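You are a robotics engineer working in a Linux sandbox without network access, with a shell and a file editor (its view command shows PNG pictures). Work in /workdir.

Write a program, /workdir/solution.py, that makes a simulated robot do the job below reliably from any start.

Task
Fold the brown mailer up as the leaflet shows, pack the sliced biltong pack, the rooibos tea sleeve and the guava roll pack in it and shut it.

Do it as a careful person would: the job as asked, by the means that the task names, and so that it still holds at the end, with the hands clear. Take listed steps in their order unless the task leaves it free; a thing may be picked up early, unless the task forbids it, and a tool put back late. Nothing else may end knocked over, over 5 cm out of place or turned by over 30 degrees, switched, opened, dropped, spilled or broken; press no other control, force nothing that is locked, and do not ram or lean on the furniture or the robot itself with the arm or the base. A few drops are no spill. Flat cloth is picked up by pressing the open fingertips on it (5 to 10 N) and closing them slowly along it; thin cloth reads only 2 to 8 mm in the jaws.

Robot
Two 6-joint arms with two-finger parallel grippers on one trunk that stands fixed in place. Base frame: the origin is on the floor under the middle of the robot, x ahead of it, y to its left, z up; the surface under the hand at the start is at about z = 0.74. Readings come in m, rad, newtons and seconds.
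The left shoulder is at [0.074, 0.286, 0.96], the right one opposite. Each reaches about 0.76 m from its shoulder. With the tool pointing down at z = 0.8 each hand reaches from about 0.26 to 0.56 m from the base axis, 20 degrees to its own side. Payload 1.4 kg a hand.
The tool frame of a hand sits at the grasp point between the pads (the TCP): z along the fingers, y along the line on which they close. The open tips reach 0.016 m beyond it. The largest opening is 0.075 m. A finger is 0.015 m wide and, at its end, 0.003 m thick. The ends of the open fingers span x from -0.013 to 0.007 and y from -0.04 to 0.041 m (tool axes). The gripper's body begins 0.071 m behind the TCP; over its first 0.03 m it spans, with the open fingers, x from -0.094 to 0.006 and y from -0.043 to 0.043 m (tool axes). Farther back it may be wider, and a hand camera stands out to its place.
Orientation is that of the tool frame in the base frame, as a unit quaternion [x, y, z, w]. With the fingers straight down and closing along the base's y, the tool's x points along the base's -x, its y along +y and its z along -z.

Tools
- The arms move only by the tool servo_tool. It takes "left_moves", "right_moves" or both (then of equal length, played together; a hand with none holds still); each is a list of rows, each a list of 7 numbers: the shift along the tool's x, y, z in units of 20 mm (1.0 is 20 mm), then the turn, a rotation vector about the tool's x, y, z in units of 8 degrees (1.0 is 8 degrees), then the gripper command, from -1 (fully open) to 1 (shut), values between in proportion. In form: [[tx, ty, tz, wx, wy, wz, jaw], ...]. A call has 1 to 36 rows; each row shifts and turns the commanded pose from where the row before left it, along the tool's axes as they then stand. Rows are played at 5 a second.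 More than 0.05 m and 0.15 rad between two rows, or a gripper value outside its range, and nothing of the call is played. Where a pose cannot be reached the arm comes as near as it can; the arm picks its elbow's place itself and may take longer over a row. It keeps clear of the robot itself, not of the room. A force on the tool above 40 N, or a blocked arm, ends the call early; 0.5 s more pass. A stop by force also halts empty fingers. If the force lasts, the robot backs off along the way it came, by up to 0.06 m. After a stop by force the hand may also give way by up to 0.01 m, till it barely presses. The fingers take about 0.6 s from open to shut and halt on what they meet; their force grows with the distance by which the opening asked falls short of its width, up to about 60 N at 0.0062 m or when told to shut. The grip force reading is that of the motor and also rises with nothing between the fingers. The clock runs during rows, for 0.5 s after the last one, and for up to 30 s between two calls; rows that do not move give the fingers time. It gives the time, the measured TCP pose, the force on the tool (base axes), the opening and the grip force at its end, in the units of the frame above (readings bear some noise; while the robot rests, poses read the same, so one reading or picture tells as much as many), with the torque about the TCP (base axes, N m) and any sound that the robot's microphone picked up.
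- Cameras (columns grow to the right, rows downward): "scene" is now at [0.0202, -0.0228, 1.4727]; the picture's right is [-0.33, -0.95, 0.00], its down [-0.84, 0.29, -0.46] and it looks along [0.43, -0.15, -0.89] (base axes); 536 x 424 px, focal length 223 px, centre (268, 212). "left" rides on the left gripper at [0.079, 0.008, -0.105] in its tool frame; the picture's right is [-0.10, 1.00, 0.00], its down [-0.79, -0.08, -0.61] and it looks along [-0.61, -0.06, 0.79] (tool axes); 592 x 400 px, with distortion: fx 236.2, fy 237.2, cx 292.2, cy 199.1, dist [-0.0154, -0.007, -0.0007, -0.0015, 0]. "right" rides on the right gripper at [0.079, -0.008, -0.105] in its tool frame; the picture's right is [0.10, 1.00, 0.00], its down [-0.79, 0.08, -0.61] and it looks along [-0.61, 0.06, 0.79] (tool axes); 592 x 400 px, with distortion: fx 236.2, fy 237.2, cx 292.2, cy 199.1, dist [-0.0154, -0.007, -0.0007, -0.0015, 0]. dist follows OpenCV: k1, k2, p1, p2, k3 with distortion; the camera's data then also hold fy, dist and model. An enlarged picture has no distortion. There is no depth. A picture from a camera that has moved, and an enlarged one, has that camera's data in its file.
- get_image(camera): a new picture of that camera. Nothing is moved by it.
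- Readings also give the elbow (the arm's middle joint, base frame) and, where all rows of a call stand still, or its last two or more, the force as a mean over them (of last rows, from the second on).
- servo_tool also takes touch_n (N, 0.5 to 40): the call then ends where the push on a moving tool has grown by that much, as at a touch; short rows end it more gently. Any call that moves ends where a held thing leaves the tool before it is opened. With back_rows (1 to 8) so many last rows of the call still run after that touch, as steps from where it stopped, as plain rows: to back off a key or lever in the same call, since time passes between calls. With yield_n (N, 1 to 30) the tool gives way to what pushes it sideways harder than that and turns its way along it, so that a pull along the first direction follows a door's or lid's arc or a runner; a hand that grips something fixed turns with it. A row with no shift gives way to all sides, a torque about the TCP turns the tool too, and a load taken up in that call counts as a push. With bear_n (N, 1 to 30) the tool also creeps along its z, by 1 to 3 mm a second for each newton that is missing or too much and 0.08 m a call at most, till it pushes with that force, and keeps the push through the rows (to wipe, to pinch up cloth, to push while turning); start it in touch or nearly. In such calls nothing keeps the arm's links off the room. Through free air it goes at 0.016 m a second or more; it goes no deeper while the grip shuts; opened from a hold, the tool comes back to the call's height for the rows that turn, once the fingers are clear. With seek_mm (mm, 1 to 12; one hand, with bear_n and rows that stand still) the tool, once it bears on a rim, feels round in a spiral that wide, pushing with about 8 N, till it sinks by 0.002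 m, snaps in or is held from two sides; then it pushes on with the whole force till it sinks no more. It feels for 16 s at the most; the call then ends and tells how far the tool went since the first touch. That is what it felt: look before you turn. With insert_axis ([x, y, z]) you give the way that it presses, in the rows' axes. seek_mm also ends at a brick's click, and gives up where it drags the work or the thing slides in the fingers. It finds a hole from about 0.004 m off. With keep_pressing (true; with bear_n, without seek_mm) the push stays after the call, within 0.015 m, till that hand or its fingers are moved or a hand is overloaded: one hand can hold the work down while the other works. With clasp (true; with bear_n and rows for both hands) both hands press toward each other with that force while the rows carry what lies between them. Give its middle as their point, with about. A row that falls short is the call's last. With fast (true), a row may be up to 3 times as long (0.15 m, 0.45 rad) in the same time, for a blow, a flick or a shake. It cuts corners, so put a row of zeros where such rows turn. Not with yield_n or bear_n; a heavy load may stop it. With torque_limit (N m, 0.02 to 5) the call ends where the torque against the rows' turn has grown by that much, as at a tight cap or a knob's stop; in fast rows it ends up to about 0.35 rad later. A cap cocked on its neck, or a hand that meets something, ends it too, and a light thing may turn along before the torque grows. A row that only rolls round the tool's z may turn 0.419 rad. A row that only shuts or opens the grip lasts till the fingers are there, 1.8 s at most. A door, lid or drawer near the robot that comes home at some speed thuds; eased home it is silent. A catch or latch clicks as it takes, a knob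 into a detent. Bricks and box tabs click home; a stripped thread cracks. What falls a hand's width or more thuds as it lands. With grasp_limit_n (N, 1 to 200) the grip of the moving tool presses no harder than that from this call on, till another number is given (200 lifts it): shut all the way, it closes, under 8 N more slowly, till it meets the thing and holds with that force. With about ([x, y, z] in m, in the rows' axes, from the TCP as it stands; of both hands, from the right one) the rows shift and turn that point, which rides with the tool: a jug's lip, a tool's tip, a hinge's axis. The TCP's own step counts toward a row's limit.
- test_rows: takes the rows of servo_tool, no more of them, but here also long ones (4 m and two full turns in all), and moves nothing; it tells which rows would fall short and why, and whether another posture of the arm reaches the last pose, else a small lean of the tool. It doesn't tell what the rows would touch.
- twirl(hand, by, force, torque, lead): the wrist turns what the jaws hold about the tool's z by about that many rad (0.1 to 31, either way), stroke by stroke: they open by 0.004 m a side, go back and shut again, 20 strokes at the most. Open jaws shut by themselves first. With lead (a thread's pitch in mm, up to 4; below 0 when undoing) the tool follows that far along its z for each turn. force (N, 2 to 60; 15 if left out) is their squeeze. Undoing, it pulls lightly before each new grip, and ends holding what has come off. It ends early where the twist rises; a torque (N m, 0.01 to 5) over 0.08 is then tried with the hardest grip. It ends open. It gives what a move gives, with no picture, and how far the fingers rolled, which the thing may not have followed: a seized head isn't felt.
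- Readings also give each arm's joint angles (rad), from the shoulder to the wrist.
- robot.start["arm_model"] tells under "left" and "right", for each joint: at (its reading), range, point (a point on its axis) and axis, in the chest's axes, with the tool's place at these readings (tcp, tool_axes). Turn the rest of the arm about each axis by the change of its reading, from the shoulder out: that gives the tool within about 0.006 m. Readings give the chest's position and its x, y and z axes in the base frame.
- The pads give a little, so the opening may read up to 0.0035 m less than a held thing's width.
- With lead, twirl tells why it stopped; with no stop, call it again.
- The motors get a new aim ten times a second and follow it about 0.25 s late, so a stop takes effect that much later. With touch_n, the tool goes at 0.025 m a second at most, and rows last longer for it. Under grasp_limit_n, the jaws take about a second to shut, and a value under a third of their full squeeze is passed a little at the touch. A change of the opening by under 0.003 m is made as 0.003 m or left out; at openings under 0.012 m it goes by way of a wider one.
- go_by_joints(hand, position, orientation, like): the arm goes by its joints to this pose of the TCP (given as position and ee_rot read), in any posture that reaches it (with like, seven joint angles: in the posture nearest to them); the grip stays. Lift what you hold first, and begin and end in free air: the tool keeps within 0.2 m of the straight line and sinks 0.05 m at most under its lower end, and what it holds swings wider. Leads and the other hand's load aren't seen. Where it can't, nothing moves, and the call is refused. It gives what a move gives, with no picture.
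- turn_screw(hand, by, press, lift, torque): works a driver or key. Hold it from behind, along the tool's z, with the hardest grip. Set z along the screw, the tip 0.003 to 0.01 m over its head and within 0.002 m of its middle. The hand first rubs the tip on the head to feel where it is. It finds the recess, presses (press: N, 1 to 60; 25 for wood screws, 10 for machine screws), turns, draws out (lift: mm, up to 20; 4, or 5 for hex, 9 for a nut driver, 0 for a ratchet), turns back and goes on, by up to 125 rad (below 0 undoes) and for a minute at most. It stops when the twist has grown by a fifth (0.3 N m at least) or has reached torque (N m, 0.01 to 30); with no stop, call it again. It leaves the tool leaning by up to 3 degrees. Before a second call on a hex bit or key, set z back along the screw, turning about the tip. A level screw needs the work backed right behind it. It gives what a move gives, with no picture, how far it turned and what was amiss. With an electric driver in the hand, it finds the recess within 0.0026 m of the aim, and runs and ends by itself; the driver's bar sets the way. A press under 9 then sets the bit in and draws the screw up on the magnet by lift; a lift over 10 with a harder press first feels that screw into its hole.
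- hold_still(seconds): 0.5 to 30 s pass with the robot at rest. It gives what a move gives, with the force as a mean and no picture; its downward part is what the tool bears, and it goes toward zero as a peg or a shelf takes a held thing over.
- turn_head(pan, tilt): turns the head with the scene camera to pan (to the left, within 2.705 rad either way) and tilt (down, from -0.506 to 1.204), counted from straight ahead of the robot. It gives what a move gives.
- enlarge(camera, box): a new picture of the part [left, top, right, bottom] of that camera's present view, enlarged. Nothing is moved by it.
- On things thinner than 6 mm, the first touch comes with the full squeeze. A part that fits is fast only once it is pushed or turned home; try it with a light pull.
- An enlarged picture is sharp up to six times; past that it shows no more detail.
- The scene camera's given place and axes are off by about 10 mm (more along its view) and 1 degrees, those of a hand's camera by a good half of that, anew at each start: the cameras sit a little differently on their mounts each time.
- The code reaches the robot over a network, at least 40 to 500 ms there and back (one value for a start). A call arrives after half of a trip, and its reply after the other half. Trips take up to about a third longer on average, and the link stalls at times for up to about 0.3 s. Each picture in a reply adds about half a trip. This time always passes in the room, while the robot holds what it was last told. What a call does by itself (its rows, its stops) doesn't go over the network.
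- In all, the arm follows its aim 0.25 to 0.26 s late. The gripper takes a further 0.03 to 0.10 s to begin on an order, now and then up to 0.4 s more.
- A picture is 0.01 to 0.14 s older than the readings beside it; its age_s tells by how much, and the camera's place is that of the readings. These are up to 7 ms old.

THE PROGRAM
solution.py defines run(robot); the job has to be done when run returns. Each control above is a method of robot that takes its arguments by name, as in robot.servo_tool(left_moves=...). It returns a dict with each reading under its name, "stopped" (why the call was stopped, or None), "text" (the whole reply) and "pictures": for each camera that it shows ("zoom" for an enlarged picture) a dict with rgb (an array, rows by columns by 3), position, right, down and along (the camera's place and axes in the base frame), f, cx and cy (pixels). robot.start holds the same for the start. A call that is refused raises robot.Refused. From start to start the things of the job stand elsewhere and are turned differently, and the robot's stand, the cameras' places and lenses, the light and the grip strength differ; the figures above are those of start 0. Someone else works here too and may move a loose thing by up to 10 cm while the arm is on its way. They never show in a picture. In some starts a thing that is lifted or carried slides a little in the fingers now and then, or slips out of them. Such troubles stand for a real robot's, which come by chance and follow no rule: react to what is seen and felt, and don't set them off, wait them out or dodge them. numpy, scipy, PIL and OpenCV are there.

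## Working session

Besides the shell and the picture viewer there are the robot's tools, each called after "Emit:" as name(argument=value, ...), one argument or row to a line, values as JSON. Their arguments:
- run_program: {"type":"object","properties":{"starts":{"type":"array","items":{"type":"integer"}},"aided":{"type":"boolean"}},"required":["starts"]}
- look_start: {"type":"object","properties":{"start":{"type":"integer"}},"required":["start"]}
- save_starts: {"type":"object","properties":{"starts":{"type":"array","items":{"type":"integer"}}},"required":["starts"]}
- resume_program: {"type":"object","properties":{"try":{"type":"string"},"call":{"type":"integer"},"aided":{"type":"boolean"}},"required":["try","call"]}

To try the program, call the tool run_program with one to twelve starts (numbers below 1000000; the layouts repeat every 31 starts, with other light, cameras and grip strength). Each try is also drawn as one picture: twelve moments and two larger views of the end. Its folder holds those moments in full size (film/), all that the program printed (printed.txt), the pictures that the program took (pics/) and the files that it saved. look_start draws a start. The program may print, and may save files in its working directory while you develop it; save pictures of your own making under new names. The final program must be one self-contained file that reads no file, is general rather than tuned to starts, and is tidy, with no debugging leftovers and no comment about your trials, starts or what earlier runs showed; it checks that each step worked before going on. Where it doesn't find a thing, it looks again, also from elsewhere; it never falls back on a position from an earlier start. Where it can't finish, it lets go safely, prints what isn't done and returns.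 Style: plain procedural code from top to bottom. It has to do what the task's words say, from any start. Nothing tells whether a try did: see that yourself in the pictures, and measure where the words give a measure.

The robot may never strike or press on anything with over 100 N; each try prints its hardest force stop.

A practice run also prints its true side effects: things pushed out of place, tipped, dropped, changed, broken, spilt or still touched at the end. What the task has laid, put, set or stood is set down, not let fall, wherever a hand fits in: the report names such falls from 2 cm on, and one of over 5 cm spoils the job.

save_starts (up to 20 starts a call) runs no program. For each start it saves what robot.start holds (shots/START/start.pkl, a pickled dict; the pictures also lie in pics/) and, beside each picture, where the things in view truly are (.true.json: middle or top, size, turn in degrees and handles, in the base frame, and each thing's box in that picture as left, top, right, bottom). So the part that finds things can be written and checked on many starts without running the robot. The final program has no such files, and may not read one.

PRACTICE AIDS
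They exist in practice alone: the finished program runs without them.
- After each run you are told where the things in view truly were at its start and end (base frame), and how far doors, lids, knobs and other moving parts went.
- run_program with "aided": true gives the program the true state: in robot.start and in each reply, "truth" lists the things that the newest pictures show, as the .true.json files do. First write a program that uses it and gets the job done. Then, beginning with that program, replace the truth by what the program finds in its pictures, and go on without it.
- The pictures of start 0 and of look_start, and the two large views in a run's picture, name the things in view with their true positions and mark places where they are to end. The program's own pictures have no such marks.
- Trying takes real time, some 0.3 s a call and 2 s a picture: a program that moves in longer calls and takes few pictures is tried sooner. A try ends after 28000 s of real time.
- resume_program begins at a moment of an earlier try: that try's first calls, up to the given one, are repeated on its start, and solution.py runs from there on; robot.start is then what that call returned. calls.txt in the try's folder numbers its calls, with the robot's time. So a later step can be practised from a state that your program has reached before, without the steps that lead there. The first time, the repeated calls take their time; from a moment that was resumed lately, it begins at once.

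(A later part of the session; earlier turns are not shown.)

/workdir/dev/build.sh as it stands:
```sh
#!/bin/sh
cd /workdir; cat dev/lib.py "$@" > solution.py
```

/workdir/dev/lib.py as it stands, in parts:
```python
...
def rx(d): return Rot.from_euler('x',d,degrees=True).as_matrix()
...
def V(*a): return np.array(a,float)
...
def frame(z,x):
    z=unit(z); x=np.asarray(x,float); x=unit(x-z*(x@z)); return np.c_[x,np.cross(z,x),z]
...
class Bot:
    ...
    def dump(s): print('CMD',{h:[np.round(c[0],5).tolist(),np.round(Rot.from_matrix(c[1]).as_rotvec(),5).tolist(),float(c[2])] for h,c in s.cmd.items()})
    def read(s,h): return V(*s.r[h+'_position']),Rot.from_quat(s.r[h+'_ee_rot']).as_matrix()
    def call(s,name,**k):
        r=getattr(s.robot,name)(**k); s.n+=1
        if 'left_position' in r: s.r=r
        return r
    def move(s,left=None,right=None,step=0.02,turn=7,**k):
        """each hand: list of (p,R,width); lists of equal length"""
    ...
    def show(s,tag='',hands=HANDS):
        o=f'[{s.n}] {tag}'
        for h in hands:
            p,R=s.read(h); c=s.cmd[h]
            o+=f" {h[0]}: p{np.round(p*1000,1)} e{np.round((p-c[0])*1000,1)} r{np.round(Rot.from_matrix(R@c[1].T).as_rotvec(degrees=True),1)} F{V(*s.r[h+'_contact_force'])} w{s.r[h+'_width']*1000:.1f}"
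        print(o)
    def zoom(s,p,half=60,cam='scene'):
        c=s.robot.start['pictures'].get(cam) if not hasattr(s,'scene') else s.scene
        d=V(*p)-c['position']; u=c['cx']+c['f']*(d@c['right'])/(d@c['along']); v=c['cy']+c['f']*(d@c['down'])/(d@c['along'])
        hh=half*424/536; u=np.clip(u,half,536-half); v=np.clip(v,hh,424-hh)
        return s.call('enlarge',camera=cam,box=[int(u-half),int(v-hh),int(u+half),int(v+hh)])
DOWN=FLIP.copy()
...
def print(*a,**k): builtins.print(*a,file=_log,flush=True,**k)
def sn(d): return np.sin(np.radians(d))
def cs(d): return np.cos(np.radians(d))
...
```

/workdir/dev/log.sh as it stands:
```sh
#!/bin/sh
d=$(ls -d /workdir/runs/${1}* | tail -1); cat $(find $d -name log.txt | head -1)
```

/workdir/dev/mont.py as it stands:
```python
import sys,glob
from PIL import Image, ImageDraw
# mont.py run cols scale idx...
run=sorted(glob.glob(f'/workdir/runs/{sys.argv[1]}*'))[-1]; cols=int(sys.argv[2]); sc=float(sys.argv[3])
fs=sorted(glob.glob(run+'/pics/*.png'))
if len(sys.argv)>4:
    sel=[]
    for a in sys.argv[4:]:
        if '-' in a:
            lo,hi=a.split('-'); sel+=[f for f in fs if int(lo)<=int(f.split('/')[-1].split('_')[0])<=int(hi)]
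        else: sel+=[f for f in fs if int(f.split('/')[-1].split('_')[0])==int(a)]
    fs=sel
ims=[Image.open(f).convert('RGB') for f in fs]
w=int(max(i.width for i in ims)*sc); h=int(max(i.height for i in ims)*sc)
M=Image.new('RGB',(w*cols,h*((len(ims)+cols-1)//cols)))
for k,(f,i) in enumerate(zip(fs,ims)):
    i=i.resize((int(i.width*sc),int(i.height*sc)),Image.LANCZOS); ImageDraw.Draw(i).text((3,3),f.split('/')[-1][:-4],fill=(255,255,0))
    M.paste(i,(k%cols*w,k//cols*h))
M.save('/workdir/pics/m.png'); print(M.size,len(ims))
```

View /workdir/start0/pics/000_scene.png

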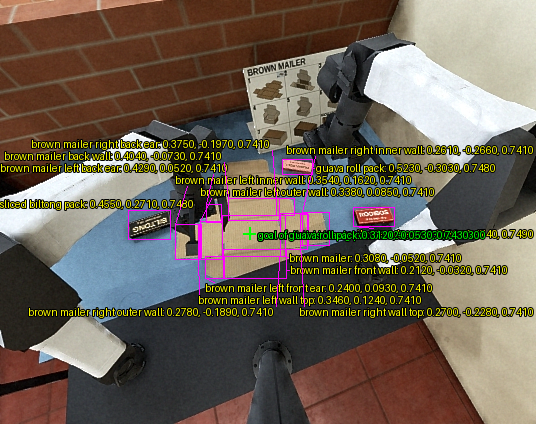

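View /workdir/pics/leaf.png

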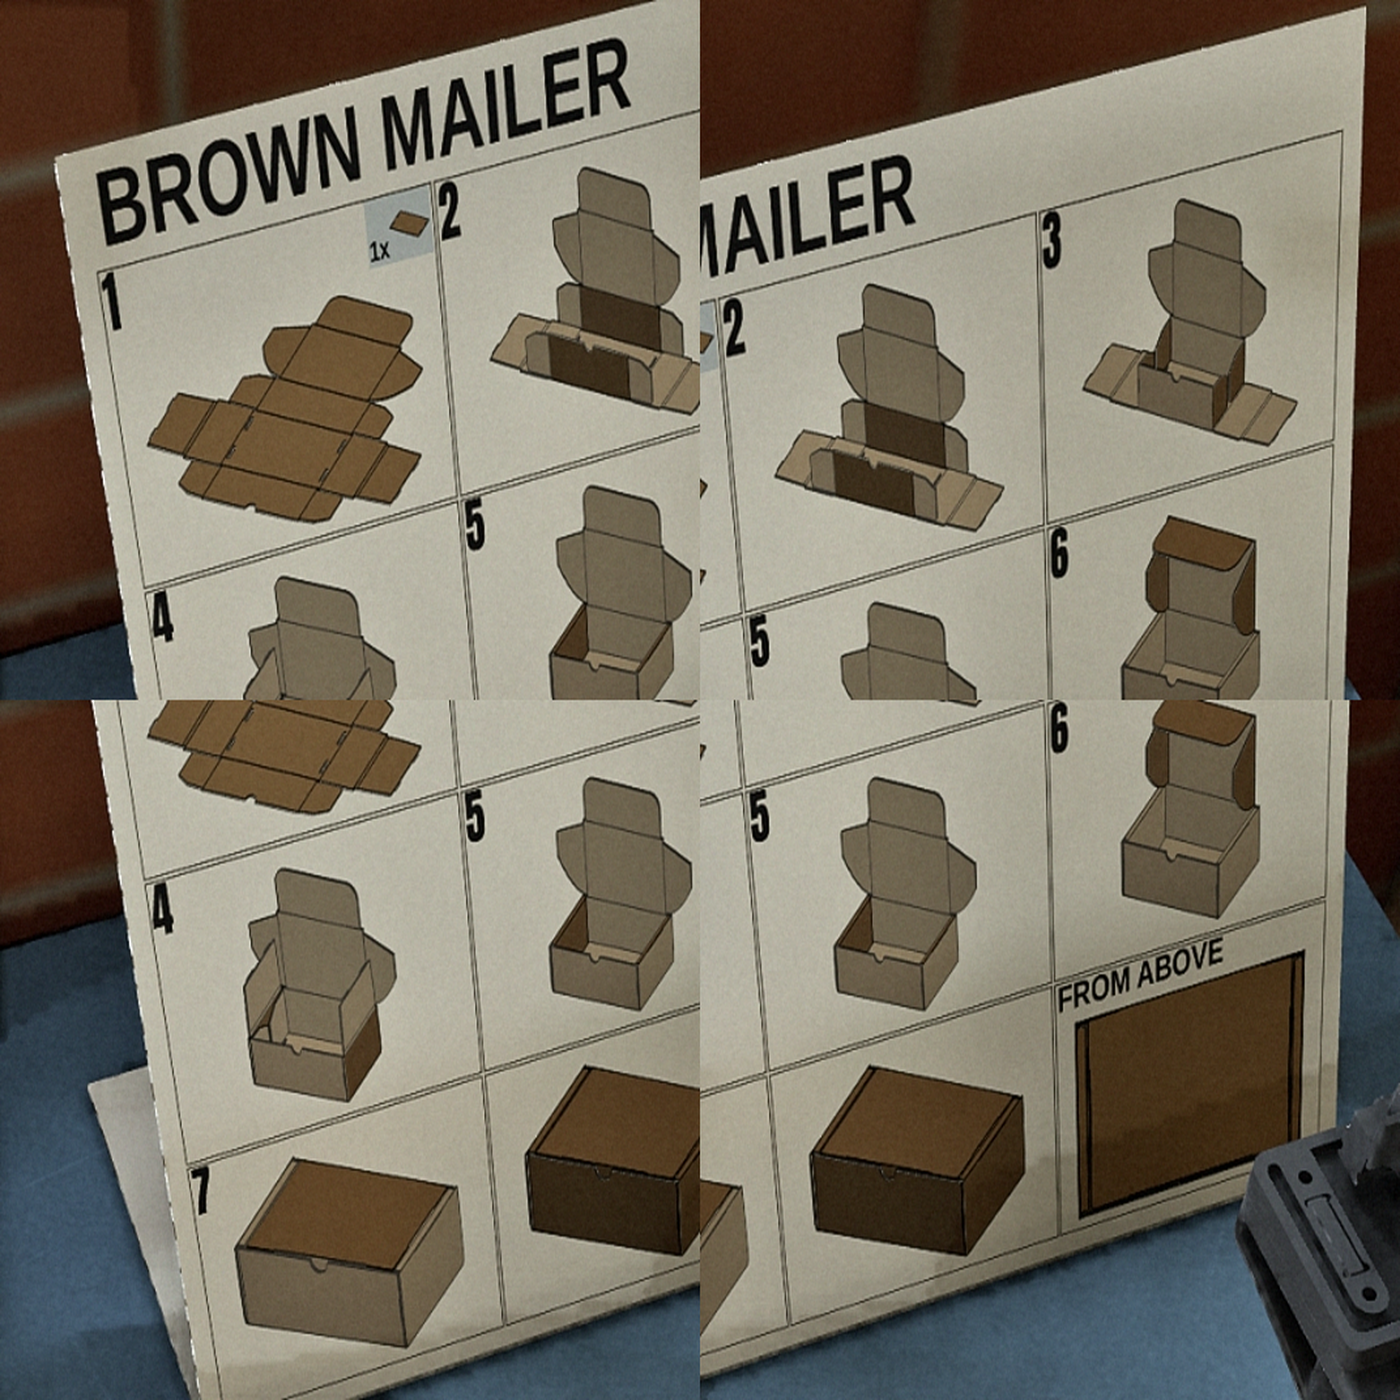

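```bash
cd /workdir; ls runs/007_start20 runs/007_start20/*; cat runs/007_start20/calls.txt | head -40; cat dev/e2.py; cat dev/cal1.py
```

```text
runs/007_start20/calls.txt
runs/007_start20/film.png
runs/007_start20/printed.txt
runs/007_start20/solution.py

runs/007_start20:
calls.txt
film
film.png
pics
printed.txt
solution.py

runs/007_start20/film:
00_0s.png
01_4s.png
02_19s.png
03_27s.png
04_34s.png
05_39s.png
06_50s.png
07_57s.png
08_62s.png
09_68s.png
10_80s.png
11_80s.png

runs/007_start20/pics:
000_left.json
000_left.png
000_right.json
000_right.png
000_scene.json
000_scene.png
003_scene.json
003_scene.png
005_zoom.json
005_zoom.png
012_zoom.json
012_zoom.png
019_zoom.json
019_zoom.png
027_zoom.json
027_zoom.png
035_zoom.json
035_zoom.png
043_zoom.json
043_zoom.png
051_zoom.json
051_zoom.png
1 2.7 s servo_tool
2 4.2 s turn_head
3 4.5 s get_image
4 8.4 s servo_tool
5 8.7 s enlarge
6 12.7 s servo_tool
7 15.5 s servo_tool
8 17.5 s servo_tool
9 19.3 s servo_tool
10 19.7 s enlarge
11 22.0 s servo_tool
12 24.2 s servo_tool
13 27.0 s servo_tool
14 29.1 s servo_tool
15 30.9 s servo_tool
16 31.1 s enlarge
17 33.5 s servo_tool
18 35.9 s servo_tool
19 38.7 s servo_tool
20 40.7 s servo_tool
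21 42.5 s servo_tool
22 42.8 s enlarge
23 45.1 s servo_tool
24 47.5 s servo_tool
25 50.3 s servo_tool
26 52.3 s servo_tool
27 54.1 s servo_tool
28 54.4 s enlarge
29 56.8 s servo_tool
30 59.2 s servo_tool
31 62.0 s servo_tool
32 64.0 s servo_tool
33 65.8 s servo_tool
34 66.1 s enlarge
35 68.4 s servo_tool
36 70.9 s servo_tool
37 73.7 s servo_tool
38 75.7 s servo_tool
39 77.5 s servo_tool
40 77.8 s enlarge
def run(robot):
    b=Bot(robot)
    b.move(left=(V(0.33,0.3,0.9),DOWN,0.0),right=(V(0.33,-0.3,0.9),DOWN,0.0))
    b.call('turn_head',pan=0,tilt=1.1); b.scene=b.call('get_image',camera='scene')['pictures']['scene']
    P=V(0.30,-0.03,1.12); ray=unit(P-b.scene['position']); z=V(0,-1,0); up=np.cross(ray,z)
    for x,w in ((np.cross(z,ray)*np.sign(-np.cross(z,ray)[2]),0.0),(ray,0.0),(ray,0.075)):
        b.move(left=(P,frame(z,x),w)); b.show('',['left'])
        r=b.zoom(P+V(0,0.08,0),75); print('TOOL',b.r['left_position'],b.r['left_ee_rot'])
    b.move(left=(V(0.30,0.15,0.9),DOWN,0.0))
    # left holds the base, right lifts the right side chain
    RL=frame(V(0,-0.35,-1),V(-1,0,0))
    b.move(left=[(V(0.338,0.0,0.80),RL,0.0),(V(0.338,0.0,0.735),RL,0.0)]); b.show('hold')
    RR=frame(V(0,0.6,-1),V(0,1,0))
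    print(ik('right',V(0.338,-0.28,0.75),RR))
    b.move(right=[(V(0.338,-0.285,0.80),RR,0.0),(V(0.338,-0.285,0.748),RR,0.0)],step=0.01); b.show('down',['right'])
    b.zoom(V(0.338,-0.22,0.76),60); truth(b)
    for y in (-0.275,-0.265,-0.255):
        b.move(right=(V(0.338,y,0.748),RR,0.0),step=0.004); b.show('in',['right']); truth(b)
    for y,z in ((-0.255,0.76),(-0.252,0.77),(-0.25,0.78),(-0.245,0.79),(-0.235,0.80)):
        b.move(right=(V(0.338,y,z),RR,0.0),step=0.004); b.show('up',['right']); truth(b)
    b.zoom(V(0.338,-0.22,0.76),60); truth(b)
    b.dump()
exec(open('/workdir/dev/env.py').read())
import time
D=[];ims=[]
for s in (29,21,1):
    log=pickle.load(open(f'runs/014_start{s}/cal.pkl','rb'))
    st=pickle.load(open(f'shots/{s}/start.pkl','rb'))
    for h,tag,cmd,r in log:
        box=true_box(r['truth']); cam=camera(r['pictures'][h]); c0=camera(st['pictures'][h]); R0=Rot.from_quat(st[h+'_ee_rot']).as_matrix(); R=cam['R']@c0['R'].T@R0; p=cam['p']-R@R0.T@(c0['p']-st[h+'_position'])
        t0=time.time(); f=fit(swing_search(cam,box,p),box,{},(0.015,4),pivot=p,scales=(15,10,8,6,5,4,3,2,1.5,1,1)); Q=f['cam']['R']@cam['R'].T; d=np.r_[f['cam']['p']+Q@(p-cam['p'])-p,Rot.from_matrix(Q).as_rotvec(degrees=True)]
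        pt=p+d[:3]; Rt=cv2.Rodrigues(np.radians(d[3:]))[0]@R
        q=ik(h,p,R)[0]; qt=ik(h,pt,Rt)[0]; qc=ik(h,cmd[0],cmd[1])[0]
        D.append(dict(s=s,h=h,tag=tag,p=p,R=R,d=d,q=q,qt=qt,qc=qc,good=f['good'],edges=f['edges'],cam=cam,fit=f,box=box))
        if f['good']<0.5*f['edges']:
            print(h[0],tag,f['good'],f['edges'],np.round(d[:3]*1000,1),np.round(d[3:],1),'dq',np.round(np.degrees(qt-q),1),'sd',np.round(np.sqrt(np.diag(f['cov']))[:3]*1000,1),f'{time.time()-t0:.1f}')
            if h=='left': ims.append(overlay(f['cam'],box))
pickle.dump(D,open('dev/cal.pkl','wb'))
#(np.vstack([np.hstack(ims[0:9:3]),np.hstack([ims[7],ims[10],ims[14]])])).save('pics/m.png')
```

```bash
cd /workdir; sed -n '/^def run/,$p' runs/007_start20/solution.py; cat runs/007_start20/printed.txt | head -70
```

```text
def run(robot):
    b=Bot(robot)
    b.move(left=(V(0.33,0.2,0.88),DOWN,0.0),right=(V(0.33,-0.3,0.88),DOWN,0.0))
    b.call('turn_head',pan=0,tilt=1.1); b.scene=b.call('get_image',camera='scene')['pictures']['scene']
    RL=frame(V(0,-0.35,-1),V(-1,0,0))
    b.move(left=[(V(0.338,0.0,0.80),RL,0.0),(V(0.338,0.0,0.735),RL,0.0)]); b.show('hold')
    b.zoom(V(0.338,-0.2,0.76),60)
    for th,w in ((10,0.06),(20,0.04),(35,0.03),(20,0.0),(35,0.0),(50,0.02)):
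        R=rx(th)@DOWN
        c=V(0,-w/2,0.016)
        def at(y,z): return (V(0.338,y,z)-R@c,R,w)
        ye=[t for t in b.r['truth'] if t['name']=='brown mailer'][0]['centre'][1]-0.2555
        print('== tilt',th,w,ye)
        b.move(right=[at(ye-0.012,0.78),at(ye-0.012,0.734)],step=0.01); b.show('down',['right'])
        b.move(right=at(ye+0.015,0.737),step=0.003); b.show('in',['right']); truth(b)
        b.move(right=at(ye+0.018,0.752),step=0.003); b.show('up',['right']); truth(b)
        b.move(right=at(ye+0.02,0.765),step=0.003); b.show('up',['right']); truth(b)
        b.zoom(V(0.338,-0.24,0.76),45)
        b.move(right=[at(ye-0.03,0.765),at(ye-0.03,0.78)],step=0.01); truth(b)
[4] hold l: p[342.   -0.5 760.1] e[ 4.  -0.5 25.1] r[-0.9 -0.7  0.2] F[-2.   6.  11.2] w0.0 r: p[ 330.4 -298.5  883.4] e[0.4 1.5 3.4] r[-0.  -0.6 -0. ] F[0.5 0.4 1.1] w0.0
== tilt 10 0.06 -0.2615
[6] down r: p[ 341.2 -249.9  760.2] e[ 3.2 -3.2  5.2] r[-0.4 -0.9 -0.1] F[-0.1  0.1  4.2] w60.1
[7] in r: p[ 339.  -227.4  760.2] e[ 1.  -7.7  2.2] r[-1.1 -0.7 -0.1] F[-1.3 -2.6  0.5] w60.3
   T  [0.338, -0.006, 0.741] -90.0 t0 
[8] up r: p[ 338.3 -227.1  766. ] e[  0.3 -10.4  -7. ] r[-1.7 -0.1  0.1] F[ 0.5 -2.6 -1.6] w60.3
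   T  [0.338, -0.006, 0.741] -90.0 t0 Ro=2 
[9] up r: p[ 338.2 -225.8  778.9] e[  0.2 -11.1  -7.1] r[-2.  -0.1 -0. ] F[ 0.3 -3.  -1.7] w60.3
   T  [0.338, -0.006, 0.741] -90.0 t0 Ro=4 Rt=3 Ri=3 
   T  [0.338, -0.006, 0.741] -90.0 t0 Rt=1 Ri=1 
== tilt 20 0.04 -0.2615
[12] down r: p[ 341.5 -260.4  760.8] e[ 3.5 -0.2  4.9] r[-0.7 -0.5  0. ] F[ 0.4 -1.2  5.4] w39.9
[13] in r: p[ 342.7 -249.5  760.6] e[  4.7 -16.3   1.7] r[-3.2 -0.2 -0.6] F[ 1.5 -6.6  5. ] w40.3
   T  [0.338, -0.006, 0.741] -90.0 t0 Rt=1 Ri=1 
[14] up r: p[ 340.9 -242.5  768.5] e[  2.9 -12.3  -5.4] r[-2.6 -0.4  0.1] F[ 1.3 -2.6 -1. ] w40.3
   T  [0.338, -0.006, 0.741] -90.0 t0 Ro=2 Rt=1 Ri=1 
[15] up r: p[ 340.6 -241.6  779.4] e[  2.6 -13.4  -7.5] r[-2.6 -0.6  0.1] F[-0.9 -3.5 -1.4] w40.3
   T  [0.338, -0.006, 0.741] -90.0 t0 Ro=4 Rt=3 Ri=3 
   T  [0.338, -0.006, 0.741] -90.0 t0 Rt=1 Ri=1 
== tilt 35 0.03 -0.2615
[18] down r: p[ 340.2 -271.7  759.9] e[ 2.2 -1.3  4.2] r[-0.6 -0.3  0. ] F[-0.3 -0.4  3.2] w30.4
[19] in r: p[ 343.5 -255.4  760.5] e[  5.5 -12.    1.8] r[-1.4 -0.6 -0.8] F[ 0.6 -6.5  3.7] w30.7
   T  [0.338, -0.006, 0.741] -90.0 t0 Rt=1 Ri=1 
[20] up r: p[ 342.6 -254.3  766. ] e[  4.6 -13.9  -7.7] r[-2.5 -0.9 -0.2] F[ 1.9 -4.  -1. ] w30.7
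   T  [0.338, -0.006, 0.741] -90.0 t0 Ro=2 Rt=1 Ri=1 
[21] up r: p[ 341.8 -249.4  779.5] e[  3.8 -11.   -7.2] r[-2.4 -0.7  0. ] F[ 1.5 -2.3 -1.4] w30.7
   T  [0.338, -0.006, 0.741] -90.0 t0 Ro=6 Rt=4 Ri=4 
   T  [0.338, -0.006, 0.741] -90.0 t0 Rt=1 Ri=1 
== tilt 20 0.0 -0.2615
[24] down r: p[ 340.9 -279.1  753. ] e[ 2.9 -0.1  4. ] r[ 0.3 -0.7 -0.1] F[ 1.5 -1.7  3.7] w0.0
[25] in r: p[ 342.8 -265.2  754.1] e[  4.8 -13.2   2.1] r[-1.9 -0.6 -0.5] F[ 2.2 -4.7  4. ] w0.0
   T  [0.338, -0.007, 0.741] -90.0 t0 Rt=1 Ri=1 
[26] up r: p[ 342.  -264.5  760.4] e[  4.  -15.5  -6.6] r[-2.9 -0.7 -0.1] F[ 2.  -3.6 -1.9] w0.0
   T  [0.338, -0.007, 0.741] -90.0 t0 Ro=2 Rt=1 Ri=1 
[27] up r: p[ 341.8 -263.1  772.8] e[  3.8 -16.1  -7.2] r[-3.2 -0.9 -0.2] F[ 1.1 -4.5 -1.1] w0.0
   T  [0.338, -0.007, 0.741] -90.0 t0 Ro=4 Rt=3 Ri=3 
   T  [0.338, -0.007, 0.741] -90.0 t0 Rt=1 Ri=1 
== tilt 35 0.0 -0.2625
[30] down r: p[ 337.6 -286.2  750. ] e[-0.4 -2.5  2.9] r[-0.6  0.1  0.3] F[-0.7 -1.   3.3] w0.0
[31] in r: p[ 341.8 -271.   751.1] e[  3.8 -14.3   1. ] r[-1.5 -0.3 -0.5] F[ 0.5 -7.   3.7] w0.0
   T  [0.338, -0.007, 0.741] -90.0 t0 Rt=1 Ri=1 
[32] up r: p[ 341.9 -270.4  757.4] e[  3.9 -16.7  -7.7] r[-3.  -0.8  0.2] F[ 1.8 -5.7 -1.1] w0.0
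   T  [0.338, -0.007, 0.741] -90.0 t0 Ro=2 Rt=1 Ri=1 
[33] up r: p[ 342.1 -268.5  770.7] e[  4.1 -16.8  -7.4] r[-3.2 -0.8  0.2] F[ 2.2 -5.7 -1.3] w0.0
   T  [0.338, -0.007, 0.741] -90.0 t0 Ro=3 Rt=5 Ri=5 
   T  [0.338, -0.007, 0.741] -90.0 t0 
== tilt 50 0.02 -0.2625
[36] down r: p[ 336.1 -281.8  754.9] e[-1.9 -1.5  3. ] r[-0.5  0.5  0.1] F[-1.1  1.5  0.9] w20.4
[37] in r: p[ 341.7 -266.6  755.6] e[  3.7 -13.3   0.7] r[-1.  -0.3 -0.8] F[ 0.5 -7.7  2.9] w20.6
   T  [0.338, -0.007, 0.741] -90.0 t0 
[38] up r: p[ 342.  -266.   760.5] e[  4.  -15.7  -9.4] r[-2.8 -1.4  0.1] F[ 0.6 -6.7 -0.6] w20.8
   T  [0.338, -0.007, 0.741] -90.0 t0 Ro=1 Rt=1 
[39] up r: p[ 337.9 -252.1  776.7] e[-0.1 -3.8 -6.2] r[-1.  -0.   0.6] F[ 0.3 -0.4 -1.5] w20.4
   T  [0.338, -0.007, 0.741] -90.0 t0 Rt=1 Ri=1 
   T  [0.338, -0.007, 0.741] -90.0 t0 Rt=1 Ri=1 
```

```bash
cd /workdir; cat > dev/e7.py <<'EOF'
def run(robot):
    b=Bot(robot)
    b.move(left=(V(0.33,0.2,0.88),DOWN,0.0),right=(V(0.33,-0.3,0.88),DOWN,0.0),step=0.04)
    b.call('turn_head',pan=0,tilt=1.1); b.scene=b.call('get_image',camera='scene')['pictures']['scene']
    RL=frame(V(0,-0.35,-1),V(-1,0,0))
    b.move(left=[(V(0.338,0.07,0.80),RL,0.0),(V(0.338,0.07,0.735),RL,0.0)]); b.show('hold')
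    c=V(0,0,0.016); hy=-0.108; ye=-0.2615
    def at(y,z,th): R=rx(th)@DOWN; return (V(0.338,y,z)-R@c,R,0.0)
    def arc(ph,r,th): return at(hy-r*cs(ph),0.743+r*sn(ph),th)
    def T(tag):
        t={t['name']:t for t in b.r['truth']}
        print(tag,[t['brown mailer right '+n]['now'] for n in ('outer wall','wall top','inner wall') if 'brown mailer right '+n in t],t['brown mailer']['centre'],t['brown mailer']['yaw'],b.r['right_contact_force'],b.r['clock'])
    b.move(right=[at(ye-0.012,0.78,25),at(ye-0.012,0.734,25)],step=0.01)
    b.move(right=at(ye+0.015,0.737,25),step=0.003); T('in')
    b.move(right=[at(ye+0.018,0.752,25),at(ye+0.022,0.765,30)],step=0.003); T('up')
    b.move(right=[arc(18,0.13,45),arc(30,0.11,60),arc(40,0.08,70),arc(50,0.06,70)],step=0.008); T('50')
    b.zoom(V(0.338,-0.15,0.78),70)
    for ph in (60,75,90,105,120,135,150):
        b.move(right=[arc(a,0.058,70 if a<=90 else 70-(a-90)*0.5) for a in range(60,ph+1,15)],step=0.012); T(f'push {ph}')
        b.call('hold_still',seconds=1); T('  held')
        b.move(right=[arc(a,0.058,70 if a<=90 else 70-(a-90)*0.5) for a in range(ph,59,-15)]+[arc(45,0.058,72),arc(32,0.058,74)],step=0.012); T('  rel')
        b.call('hold_still',seconds=3); T('  rel+3')
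    b.call('hold_still',seconds=20); T('  rel+23')
    b.zoom(V(0.338,-0.15,0.78),70)
    b.dump()
EOF
dev/build.sh dev/e7.py; python dev/dry.py 20
```

```text
dry: calls 39
```

Emit:
run_program(
  starts=[20],
  aided=true,
)

```text
start 20: the program ran to its end; ended at 120 s after 39 calls; force stops 0; side effects: home parcel is still touched; picture: runs/015_start20/film.png
truly, at the start (base frame, m): brown mailer middle [0.338, -0.005, 0.741], turned -90.0 degrees; sliced biltong pack middle [0.489, 0.254, 0.748], turned 97.0 degrees; brown mailer inside top [0.342, -0.005, 0.743], turned -90.0 degrees; rooibos tea sleeve middle [0.555, -0.252, 0.749], turned 84.0 degrees; guava roll pack middle [0.264, -0.362, 0.748], turned -164.0 degrees; brown mailer right inner wall middle [0.338, -0.224, 0.741], turned to 0.0 degrees (shut 90.0, open 0.0); brown mailer right wall top middle [0.338, -0.185, 0.741], turned to 0.0 degrees (shut 90.0, open 0.0); brown mailer right outer wall middle [0.338, -0.145, 0.741], turned to -0.0 degrees (shut 90.0, open 0.0); brown mailer right front ear middle [0.241, -0.132, 0.741], turned to -0.0 degrees (shut 90.0, open 0.0); brown mailer right back ear middle [0.435, -0.132, 0.741], turned to 0.0 degrees (shut 90.0, open 0.0); brown mailer left front ear middle [0.241, 0.123, 0.741], turned to -0.0 degrees (shut 90.0, open 0.0); brown mailer left outer wall middle [0.338, 0.135, 0.741], turned to 0.0 degrees (shut 90.0, open 0.0); brown mailer front wall middle [0.24, -0.005, 0.741], turned to 0.0 degrees (shut 90.0, open 0.0); brown mailer left wall top middle [0.338, 0.175, 0.741], turned to 0.0 degrees (shut 90.0, open 0.0); brown mailer left inner wall middle [0.338, 0.214, 0.741], turned to 0.0 degrees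 (shut 90.0, open 0.0); brown mailer right lid wing middle [0.533, -0.124, 0.741], turned to 0.0 degrees (shut 90.0, open 0.0)
truly, at the end (base frame, m): brown mailer middle [0.338, -0.008, 0.741], turned -90.0 degrees; sliced biltong pack middle [0.489, 0.254, 0.748], turned 97.0 degrees; brown mailer inside top [0.342, -0.008, 0.743], turned -90.0 degrees; rooibos tea sleeve middle [0.555, -0.252, 0.749], turned 84.0 degrees; guava roll pack middle [0.264, -0.362, 0.748], turned -164.0 degrees; brown mailer right wall top middle [0.338, -0.188, 0.742], turned to 0.6 degrees (shut 90.0, open 0.0); brown mailer right outer wall middle [0.338, -0.148, 0.741], turned to -0.0 degrees (shut 90.0, open 0.0); brown mailer left outer wall middle [0.338, 0.132, 0.742], turned to 0.0 degrees (shut 90.0, open 0.0); brown mailer right inner wall middle [0.338, -0.227, 0.742], turned to 0.8 degrees (shut 90.0, open 0.0); brown mailer left wall top middle [0.338, 0.172, 0.742], turned to -0.0 degrees (shut 90.0, open 0.0); brown mailer left back ear middle [0.435, 0.12, 0.742], turned to 0.0 degrees (shut 90.0, open 0.0); brown mailer right back ear middle [0.435, -0.136, 0.742], turned to -0.0 degrees (shut 90.0, open 0.0); brown mailer left front ear middle [0.241, 0.12, 0.742], turned to 0.0 degrees (shut 90.0, open 0.0); brown mailer right front ear middle [0.242, -0.136, 0.742], turned to -0.0 degrees (shut 90.0, open 0.0); brown mailer back wall middle [0.436, -0.008, 0.741], turned to 0.0 degrees (shut 90.0, open 0.0); brown mailer left inner wall middle [0.338, 0.211, 0.742], turned to -0.0 degrees (shut 90.0, open 0.0)
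truly, parts that move: brown mailer right inner wall turns from 90 (shut) to 0 (open) degrees: 0 at the start, 0 to 0.9 on the way, 0.8 at the end; brown mailer right wall top turns from 90 (shut) to 0 (open) degrees: 0 at the start, 0 to 0.7 on the way, 0.6 at the end; brown mailer right outer wall turns from 90 (shut) to 0 (open) degrees: -0 at the start, -0 to -0 on the way, -0 at the end; brown mailer right front ear turns from 90 (shut) to 0 (open) degrees: -0 at the start, -0 to -0 on the way, -0 at the end; brown mailer right back ear turns from 90 (shut) to 0 (open) degrees: 0 at the start, 0 to 0 on the way, -0 at the end; brown mailer left front ear turns from 90 (shut) to 0 (open) degrees: -0 at the start, -0 to -0 on the way, 0 at the end; brown mailer left outer wall turns from 90 (shut) to 0 (open) degrees: 0 at the start, 0 to 0 on the way, 0 at the end; brown mailer front wall turns from 90 (shut) to 0 (open) degrees: 0 at the start, 0 to 0 on the way, 0 at the end
```

```bash
cd /workdir; dev/log.sh 015 | head -12; python dev/mont.py 015_start20 2 0.8; ls runs/015_start20/pics
```

```text
[4] hold l: p[342.7  70.2 758. ] e[ 4.7  0.2 23. ] r[-0.4 -0.8  0.2] F[-0.2  4.5 13.8] w0.0 r: p[ 331.1 -298.1  883.9] e[1.1 1.9 3.9] r[ 0.1 -0.9  0.1] F[0.7 0.5 1.1] w0.0
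in [0.0, -0.0, -0.0] [0.338, -0.006, 0.741] -90.0 [1.5, -5.0, 4.2] 13.2
up [-0.0, 0.7, 0.9] [0.338, -0.006, 0.741] -90.0 [0.0, -1.0, -0.7] 16.2
50 [-0.0, 0.7, 0.9] [0.338, -0.006, 0.741] -90.0 [0.2, -1.0, -1.1] 20.0
push 60 [-0.0, 0.7, 0.9] [0.338, -0.006, 0.741] -90.0 [0.9, -1.7, -1.8] 21.4
  held [-0.0, 0.7, 0.9] [0.338, -0.006, 0.741] -90.0 [2.2, -0.9, -1.5] 23.2
  rel [-0.0, 0.7, 0.9] [0.338, -0.006, 0.741] -90.0 [-1.2, 2.0, 1.0] 25.0
  rel+3 [-0.0, 0.7, 0.9] [0.338, -0.006, 0.741] -90.0 [-1.3, 1.8, 1.3] 28.8
push 75 [-0.0, 0.7, 0.8] [0.338, -0.006, 0.741] -90.0 [1.4, -1.7, -1.2] 30.6
  held [-0.0, 0.7, 0.8] [0.338, -0.006, 0.741] -90.0 [1.8, -1.0, -0.8] 32.4
  rel [-0.0, 0.7, 0.8] [0.338, -0.006, 0.741] -90.0 [-0.7, 1.9, 0.9] 34.6
  rel+3 [-0.0, 0.7, 0.8] [0.338, -0.006, 0.741] -90.0 [-0.9, 0.4, 0.1] 38.4
(946, 1017) 6
000_left.json
000_left.png
000_right.json
000_right.png
000_scene.json
000_scene.png
003_scene.json
003_scene.png
011_zoom.json
011_zoom.png
054_zoom.json
054_zoom.png
```

View /workdir/runs/015_start20/film.png

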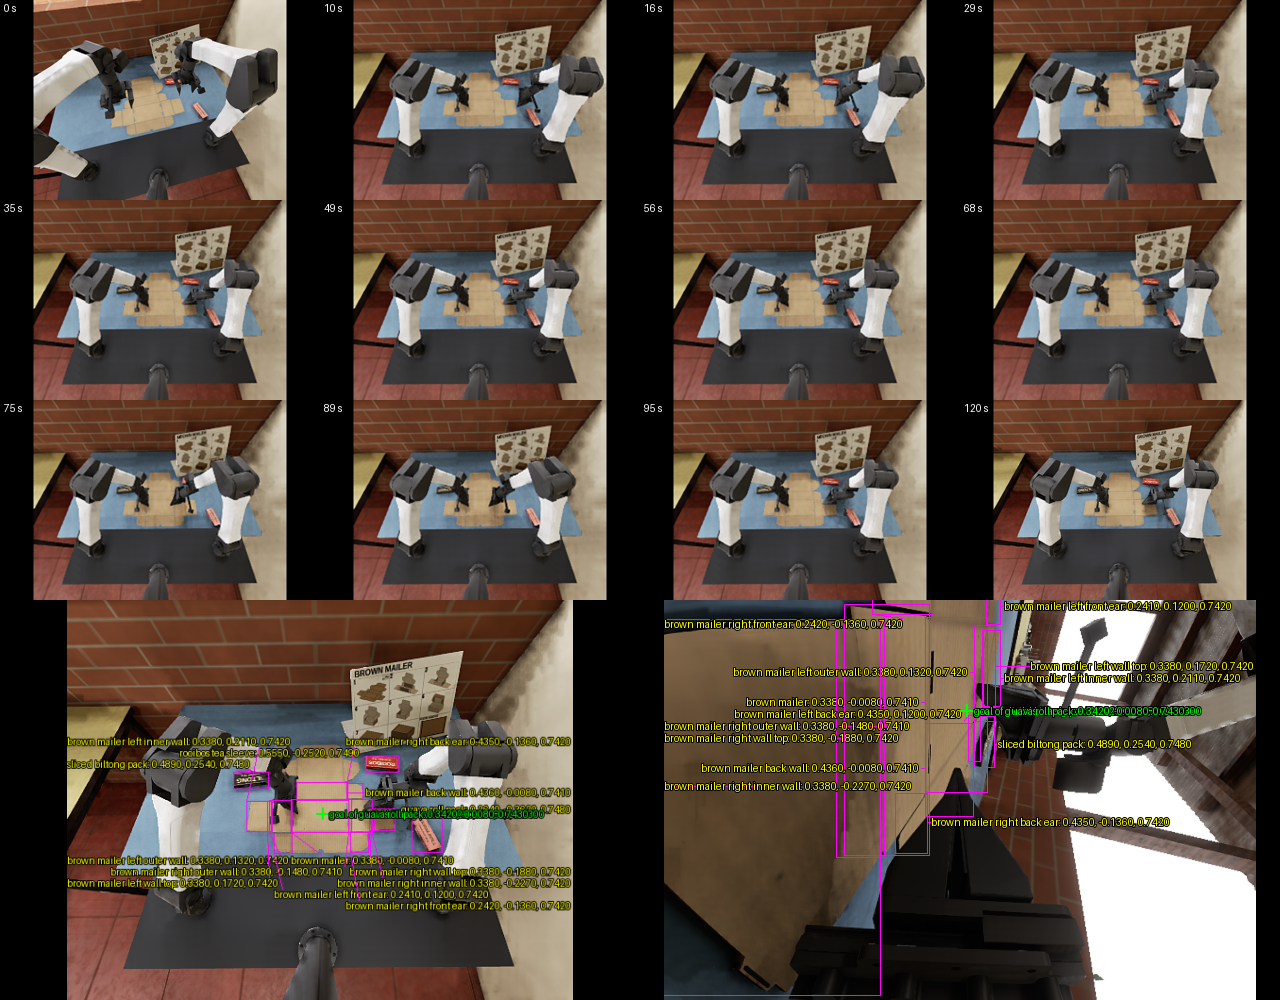

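```bash
cd /workdir; cat > dev/e7.py <<'EOF'
def run(robot):
    b=Bot(robot)
    b.move(left=(V(0.33,0.2,0.88),DOWN,0.0),right=(V(0.33,-0.3,0.88),DOWN,0.06),step=0.04)
    b.call('turn_head',pan=0,tilt=1.1); b.scene=b.call('get_image',camera='scene')['pictures']['scene']
    RL=frame(V(0,-0.35,-1),V(-1,0,0))
    b.move(left=[(V(0.338,0.07,0.80),RL,0.0),(V(0.338,0.07,0.735),RL,0.0)]); b.show('hold')
    hy=-0.108; ye=-0.2615
    def at(y,z,th,w): R=rx(th)@DOWN; return (V(0.338,y,z)-R@V(0,-w/2,0.016),R,w)
    def arc(ph,r,th,w=0.): return at(hy-r*cs(ph),0.743+r*sn(ph),th,w)
    def T(tag):
        t={t['name']:t for t in b.r['truth']}
        a=[t['brown mailer right '+n]['now'] for n in ('outer wall','wall top','inner wall') if 'brown mailer right '+n in t]
        print(tag,a,t['brown mailer']['centre'],t['brown mailer']['yaw'],b.r['right_contact_force'],b.r['clock']); return a[0]
    b.move(right=[at(ye-0.012,0.78,12,0.06),at(ye-0.012,0.734,12,0.06)],step=0.01)
    b.move(right=at(ye+0.015,0.737,12,0.06),step=0.003); T('in')
    b.move(right=[at(ye+0.018,0.752,12,0.06),at(ye+0.02,0.765,20,0.06)],step=0.003); T('up')
    b.move(right=[arc(15,0.132,50,0.05),arc(25,0.125,60,0.04)],step=0.005); T('25')
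    b.move(right=[arc(40,0.11,65,0.04),arc(50,0.11,55,0.04),arc(60,0.11,45,0.04)],step=0.008)
    if T('60')<20: return
    b.zoom(V(0.338,-0.15,0.78),70)
    b.move(right=[arc(60,0.18,45,0.06)],step=0.012); T('free')
    b.move(right=[arc(40,0.2,55,0.0),arc(20,0.18,70,0.0)],step=0.02); a=T('free')
    b.zoom(V(0.338,-0.15,0.78),70)
    b.dump()
EOF
dev/build.sh dev/e7.py; python - <<'EOF'
import re
s=open('/workdir/dev/dry.py').read()
print('ok')
EOF
```

```text
ok
```

Emit:
run_program(
  starts=[20],
  aided=true,
)

```text
start 20: the program ran to its end; ended at 23 s after 9 calls; force stops 0; side effects: home parcel is still touched; picture: runs/016_start20/film.png
truly, at the start (base frame, m): brown mailer middle [0.338, -0.005, 0.741], turned -90.0 degrees; sliced biltong pack middle [0.489, 0.254, 0.748], turned 97.0 degrees; brown mailer inside top [0.342, -0.005, 0.743], turned -90.0 degrees; rooibos tea sleeve middle [0.555, -0.252, 0.749], turned 84.0 degrees; guava roll pack middle [0.264, -0.362, 0.748], turned -164.0 degrees; brown mailer right inner wall middle [0.338, -0.224, 0.741], turned to 0.0 degrees (shut 90.0, open 0.0); brown mailer right wall top middle [0.338, -0.185, 0.741], turned to 0.0 degrees (shut 90.0, open 0.0); brown mailer right outer wall middle [0.338, -0.145, 0.741], turned to -0.0 degrees (shut 90.0, open 0.0); brown mailer right front ear middle [0.241, -0.132, 0.741], turned to -0.0 degrees (shut 90.0, open 0.0); brown mailer right back ear middle [0.435, -0.132, 0.741], turned to 0.0 degrees (shut 90.0, open 0.0); brown mailer left front ear middle [0.241, 0.123, 0.741], turned to -0.0 degrees (shut 90.0, open 0.0); brown mailer left outer wall middle [0.338, 0.135, 0.741], turned to 0.0 degrees (shut 90.0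, open 0.0); brown mailer front wall middle [0.24, -0.005, 0.741], turned to 0.0 degrees (shut 90.0, open 0.0); brown mailer left wall top middle [0.338, 0.175, 0.741], turned to 0.0 degrees (shut 90.0, open 0.0); brown mailer left inner wall middle [0.338, 0.214, 0.741], turned to 0.0 degrees (shut 90.0, open 0.0); brown mailer right lid wing middle [0.533, -0.124, 0.741], turned to 0.0 degrees (shut 90.0, open 0.0)
truly, at the end (base frame, m): brown mailer middle [0.338, -0.006, 0.741], turned -90.0 degrees; sliced biltong pack middle [0.489, 0.254, 0.748], turned 97.0 degrees; brown mailer inside top [0.342, -0.006, 0.743], turned -90.0 degrees; rooibos tea sleeve middle [0.555, -0.252, 0.749], turned 84.0 degrees; guava roll pack middle [0.264, -0.362, 0.748], turned -164.0 degrees; brown mailer left outer wall middle [0.338, 0.134, 0.741], turned to 0.0 degrees (shut 90.0, open 0.0); brown mailer left wall top middle [0.338, 0.174, 0.742], turned to -0.0 degrees (shut 90.0, open 0.0); brown mailer left back ear middle [0.435, 0.122, 0.742], turned to 0.0 degrees (shut 90.0, open 0.0); brown mailer left front ear middle [0.241, 0.122, 0.742], turned to 0.0 degrees (shut 90.0, open 0.0); brown mailer right outer wall middle [0.338, -0.146, 0.742], turned to 0.3 degrees (shut 90.0, open 0.0); brown mailer right wall top middle [0.338, -0.186, 0.742], turned to -0.1 degrees (shut 90.0, open 0.0); brown mailer back wall middle [0.436, -0.006, 0.741], turned to 0.0 degrees (shut 90.0, open 0.0); brown mailer left inner wall middle [0.338, 0.213, 0.742], turned to -0.0 degrees (shut 90.0, open 0.0); brown mailer right inner wall middle [0.338, -0.225, 0.742], turned to -0.0 degrees (shut 90.0, open 0.0); brown mailer front wall middle [0.24, -0.006, 0.742], turned to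 0.0 degrees (shut 90.0, open 0.0); brown mailer right back ear middle [0.435, -0.133, 0.742], turned to -0.0 degrees (shut 90.0, open 0.0)
truly, parts that move: brown mailer right inner wall turns from 90 (shut) to 0 (open) degrees: 0 at the start, 0 to 2.6 on the way, -0 at the end; brown mailer right wall top turns from 90 (shut) to 0 (open) degrees: 0 at the start, -0.1 to 2.9 on the way, -0.1 at the end; brown mailer right outer wall turns from 90 (shut) to 0 (open) degrees: -0 at the start, -0 to 3.9 on the way, 0.3 at the end; brown mailer right front ear turns from 90 (shut) to 0 (open) degrees: -0 at the start, -0 to -0 on the way, -0 at the end; brown mailer right back ear turns from 90 (shut) to 0 (open) degrees: 0 at the start, 0 to 0 on the way, -0 at the end; brown mailer left front ear turns from 90 (shut) to 0 (open) degrees: -0 at the start, -0 to -0 on the way, 0 at the end; brown mailer left outer wall turns from 90 (shut) to 0 (open) degrees: 0 at the start, 0 to 0 on the way, 0 at the end; brown mailer front wall turns from 90 (shut) to 0 (open) degrees: 0 at the start, 0 to 0 on the way, 0 at the end
```

```bash
cd /workdir; dev/log.sh 016; python dev/mont.py 016_start20 2 0.8 4-9
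```

```text
[4] hold l: p[342.7  70.2 758. ] e[ 4.7  0.2 23. ] r[-0.4 -0.8  0.2] F[-0.2  4.5 13.8] w0.0 r: p[ 331.1 -298.1  883.9] e[1.1 1.9 3.9] r[ 0.1 -0.9  0.1] F[0.7 0.5 1.1] w60.1
in [0.0, -0.0, -0.0] [0.338, -0.006, 0.741] -90.0 [-0.9, -1.5, 1.2] 13.4
up [3.9, 2.9, 2.6] [0.338, -0.006, 0.741] -90.0 [-1.2, -2.8, 0.0] 16.8
25 [0.3, -0.1, -0.0] [0.338, -0.006, 0.741] -90.0 [-2.6, 1.9, 0.9] 19.9
60 [0.3, -0.1, -0.0] [0.338, -0.006, 0.741] -90.0 [2.5, -0.9, -1.2] 23.0Traceback (most recent call last):
  File "/workdir/dev/mont.py", line 14, in <module>
    w=int(max(i.width for i in ims)*sc); h=int(max(i.height for i in ims)*sc)
          ~~~^^^^^^^^^^^^^^^^^^^^^^
ValueError: max() iterable argument is empty
```

```bash
cd /workdir; cat > dev/e7.py <<'EOF'
def run(robot):
    b=Bot(robot)
    b.move(left=(V(0.33,0.2,0.88),DOWN,0.0),right=(V(0.33,-0.3,0.88),DOWN,0.06),step=0.04)
    b.call('turn_head',pan=0,tilt=1.1); b.scene=b.call('get_image',camera='scene')['pictures']['scene']
    RL=frame(V(0,-0.35,-1),V(-1,0,0))
    b.move(left=[(V(0.338,0.07,0.80),RL,0.0),(V(0.338,0.07,0.735),RL,0.0)]); b.show('hold')
    hy=-0.185; ye=-0.2615
    def at(y,z,th,w): R=rx(th)@DOWN; return (V(0.338,y,z)-R@V(0,-w/2,0.016),R,w)
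    def arc(ph,r,th,w=0.): return at(hy-r*cs(ph),0.743+r*sn(ph),th,w)
    def T(tag):
        t={t['name']:t for t in b.r['truth']}
        a=[t['brown mailer right '+n]['now'] for n in ('outer wall','wall top','inner wall') if 'brown mailer right '+n in t]
        print(tag,a,t['brown mailer']['centre'],t['brown mailer']['yaw'],b.r['right_contact_force'],b.r['clock']); return sum(a)
    b.move(right=[at(ye-0.012,0.78,12,0.06),at(ye-0.012,0.734,12,0.06)],step=0.01)
    b.move(right=at(ye+0.022,0.737,12,0.06),step=0.003); T('in')
    for a in (15,30,45,60,75):
        b.move(right=[arc(a,0.052+a*0.0001,12,0.06)],step=0.003); T(f'up {a}')
    b.zoom(V(0.338,-0.2,0.78),50)
    b.move(right=[arc(75,0.11,12,0.06)],step=0.012); T('free')
    b.call('hold_still',seconds=3); a=T('  rel+3')
    b.zoom(V(0.338,-0.2,0.78),50)
    if a<20: return
    b.move(right=[arc(45,0.12,40,0.0),arc(15,0.11,65,0.0),arc(10,0.06,70,0.0)],step=0.02); a=T('under')
    for ph in (60,90,120,150):
        b.move(right=[arc(a,0.058,70 if a<=90 else 70-(a-90)*0.5) for a in range(30,ph+1,15)],step=0.012); T(f'push {ph}')
        b.call('hold_still',seconds=1); T('  held')
        b.move(right=[arc(a,0.058,70 if a<=90 else 70-(a-90)*0.5) for a in range(ph,29,-15)]+[arc(12,0.058,72)],step=0.012); T('  rel')
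        b.call('hold_still',seconds=3); T('  rel+3')
    b.call('hold_still',seconds=15); T('  rel+18')
    b.zoom(V(0.338,-0.2,0.78),50)
    b.dump()
EOF
dev/build.sh dev/e7.py
```

```text
(no output)
```

Emit:
run_program(
  starts=[20],
  aided=true,
)

```text
start 20: the program ran to its end; ended at 30 s after 15 calls; force stops 0; side effects: home parcel is still touched; picture: runs/017_start20/film.png
truly, at the start (base frame, m): brown mailer middle [0.338, -0.005, 0.741], turned -90.0 degrees; sliced biltong pack middle [0.489, 0.254, 0.748], turned 97.0 degrees; brown mailer inside top [0.342, -0.005, 0.743], turned -90.0 degrees; rooibos tea sleeve middle [0.555, -0.252, 0.749], turned 84.0 degrees; guava roll pack middle [0.264, -0.362, 0.748], turned -164.0 degrees; brown mailer right inner wall middle [0.338, -0.224, 0.741], turned to 0.0 degrees (shut 90.0, open 0.0); brown mailer right wall top middle [0.338, -0.185, 0.741], turned to 0.0 degrees (shut 90.0, open 0.0); brown mailer right outer wall middle [0.338, -0.145, 0.741], turned to -0.0 degrees (shut 90.0, open 0.0); brown mailer right front ear middle [0.241, -0.132, 0.741], turned to -0.0 degrees (shut 90.0, open 0.0); brown mailer right back ear middle [0.435, -0.132, 0.741], turned to 0.0 degrees (shut 90.0, open 0.0); brown mailer left front ear middle [0.241, 0.123, 0.741], turned to -0.0 degrees (shut 90.0, open 0.0); brown mailer left outer wall middle [0.338, 0.135, 0.741], turned to 0.0 degrees (shut 90.0, open 0.0); brown mailer front wall middle [0.24, -0.005, 0.741], turned to 0.0 degrees (shut 90.0, open 0.0); brown mailer left wall top middle [0.338, 0.175, 0.741], turned to 0.0 degrees (shut 90.0, open 0.0); brown mailer left inner wall middle [0.338, 0.214,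 0.741], turned to 0.0 degrees (shut 90.0, open 0.0); brown mailer right lid wing middle [0.533, -0.124, 0.741], turned to 0.0 degrees (shut 90.0, open 0.0)
truly, at the end (base frame, m): brown mailer middle [0.338, -0.005, 0.741], turned -90.0 degrees; sliced biltong pack middle [0.489, 0.254, 0.748], turned 97.0 degrees; brown mailer inside top [0.342, -0.005, 0.743], turned -90.0 degrees; rooibos tea sleeve middle [0.555, -0.252, 0.749], turned 84.0 degrees; guava roll pack middle [0.264, -0.362, 0.748], turned -164.0 degrees; brown mailer left outer wall middle [0.338, 0.135, 0.741], turned to 0.0 degrees (shut 90.0, open 0.0); brown mailer left wall top middle [0.338, 0.174, 0.742], turned to -0.0 degrees (shut 90.0, open 0.0); brown mailer left back ear middle [0.435, 0.122, 0.742], turned to 0.0 degrees (shut 90.0, open 0.0); brown mailer left front ear middle [0.241, 0.122, 0.742], turned to 0.0 degrees (shut 90.0, open 0.0); brown mailer right inner wall middle [0.338, -0.223, 0.751], turned to 2.4 degrees (shut 90.0, open 0.0); brown mailer right wall top middle [0.338, -0.185, 0.742], turned to 11.0 degrees (shut 90.0, open 0.0); brown mailer back wall middle [0.436, -0.005, 0.741], turned to 0.0 degrees (shut 90.0, open 0.0); brown mailer right outer wall middle [0.338, -0.145, 0.742], turned to 0.0 degrees (shut 90.0, open 0.0); brown mailer left inner wall middle [0.338, 0.214, 0.742], turned to -0.0 degrees (shut 90.0, open 0.0); brown mailer front wall middle [0.24, -0.005, 0.742], turned to 0.0 degrees (shut 90.0, open 0.0); brown mailer right front ear middle [0.241, -0.133, 0.742], turned to -0.0 degrees (shut 90.0, open 0.0)
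truly, parts that move: brown mailer right inner wall turns from 90 (shut) to 0 (open) degrees: 0 at the start, 0 to 17.4 on the way, 2.4 at the end; brown mailer right wall top turns from 90 (shut) to 0 (open) degrees: 0 at the start, 0 to 33.6 on the way, 11 at the end; brown mailer right outer wall turns from 90 (shut) to 0 (open) degrees: -0 at the start, -0 to 4.7 on the way, 0 at the end; brown mailer right front ear turns from 90 (shut) to 0 (open) degrees: -0 at the start, -0 to -0 on the way, -0 at the end; brown mailer right back ear turns from 90 (shut) to 0 (open) degrees: 0 at the start, 0 to 0 on the way, 0 at the end; brown mailer left front ear turns from 90 (shut) to 0 (open) degrees: -0 at the start, -0 to -0 on the way, 0 at the end; brown mailer left outer wall turns from 90 (shut) to 0 (open) degrees: 0 at the start, 0 to 0 on the way, 0 at the end; brown mailer front wall turns from 90 (shut) to 0 (open) degrees: 0 at the start, 0 to 0 on the way, 0 at the end
```

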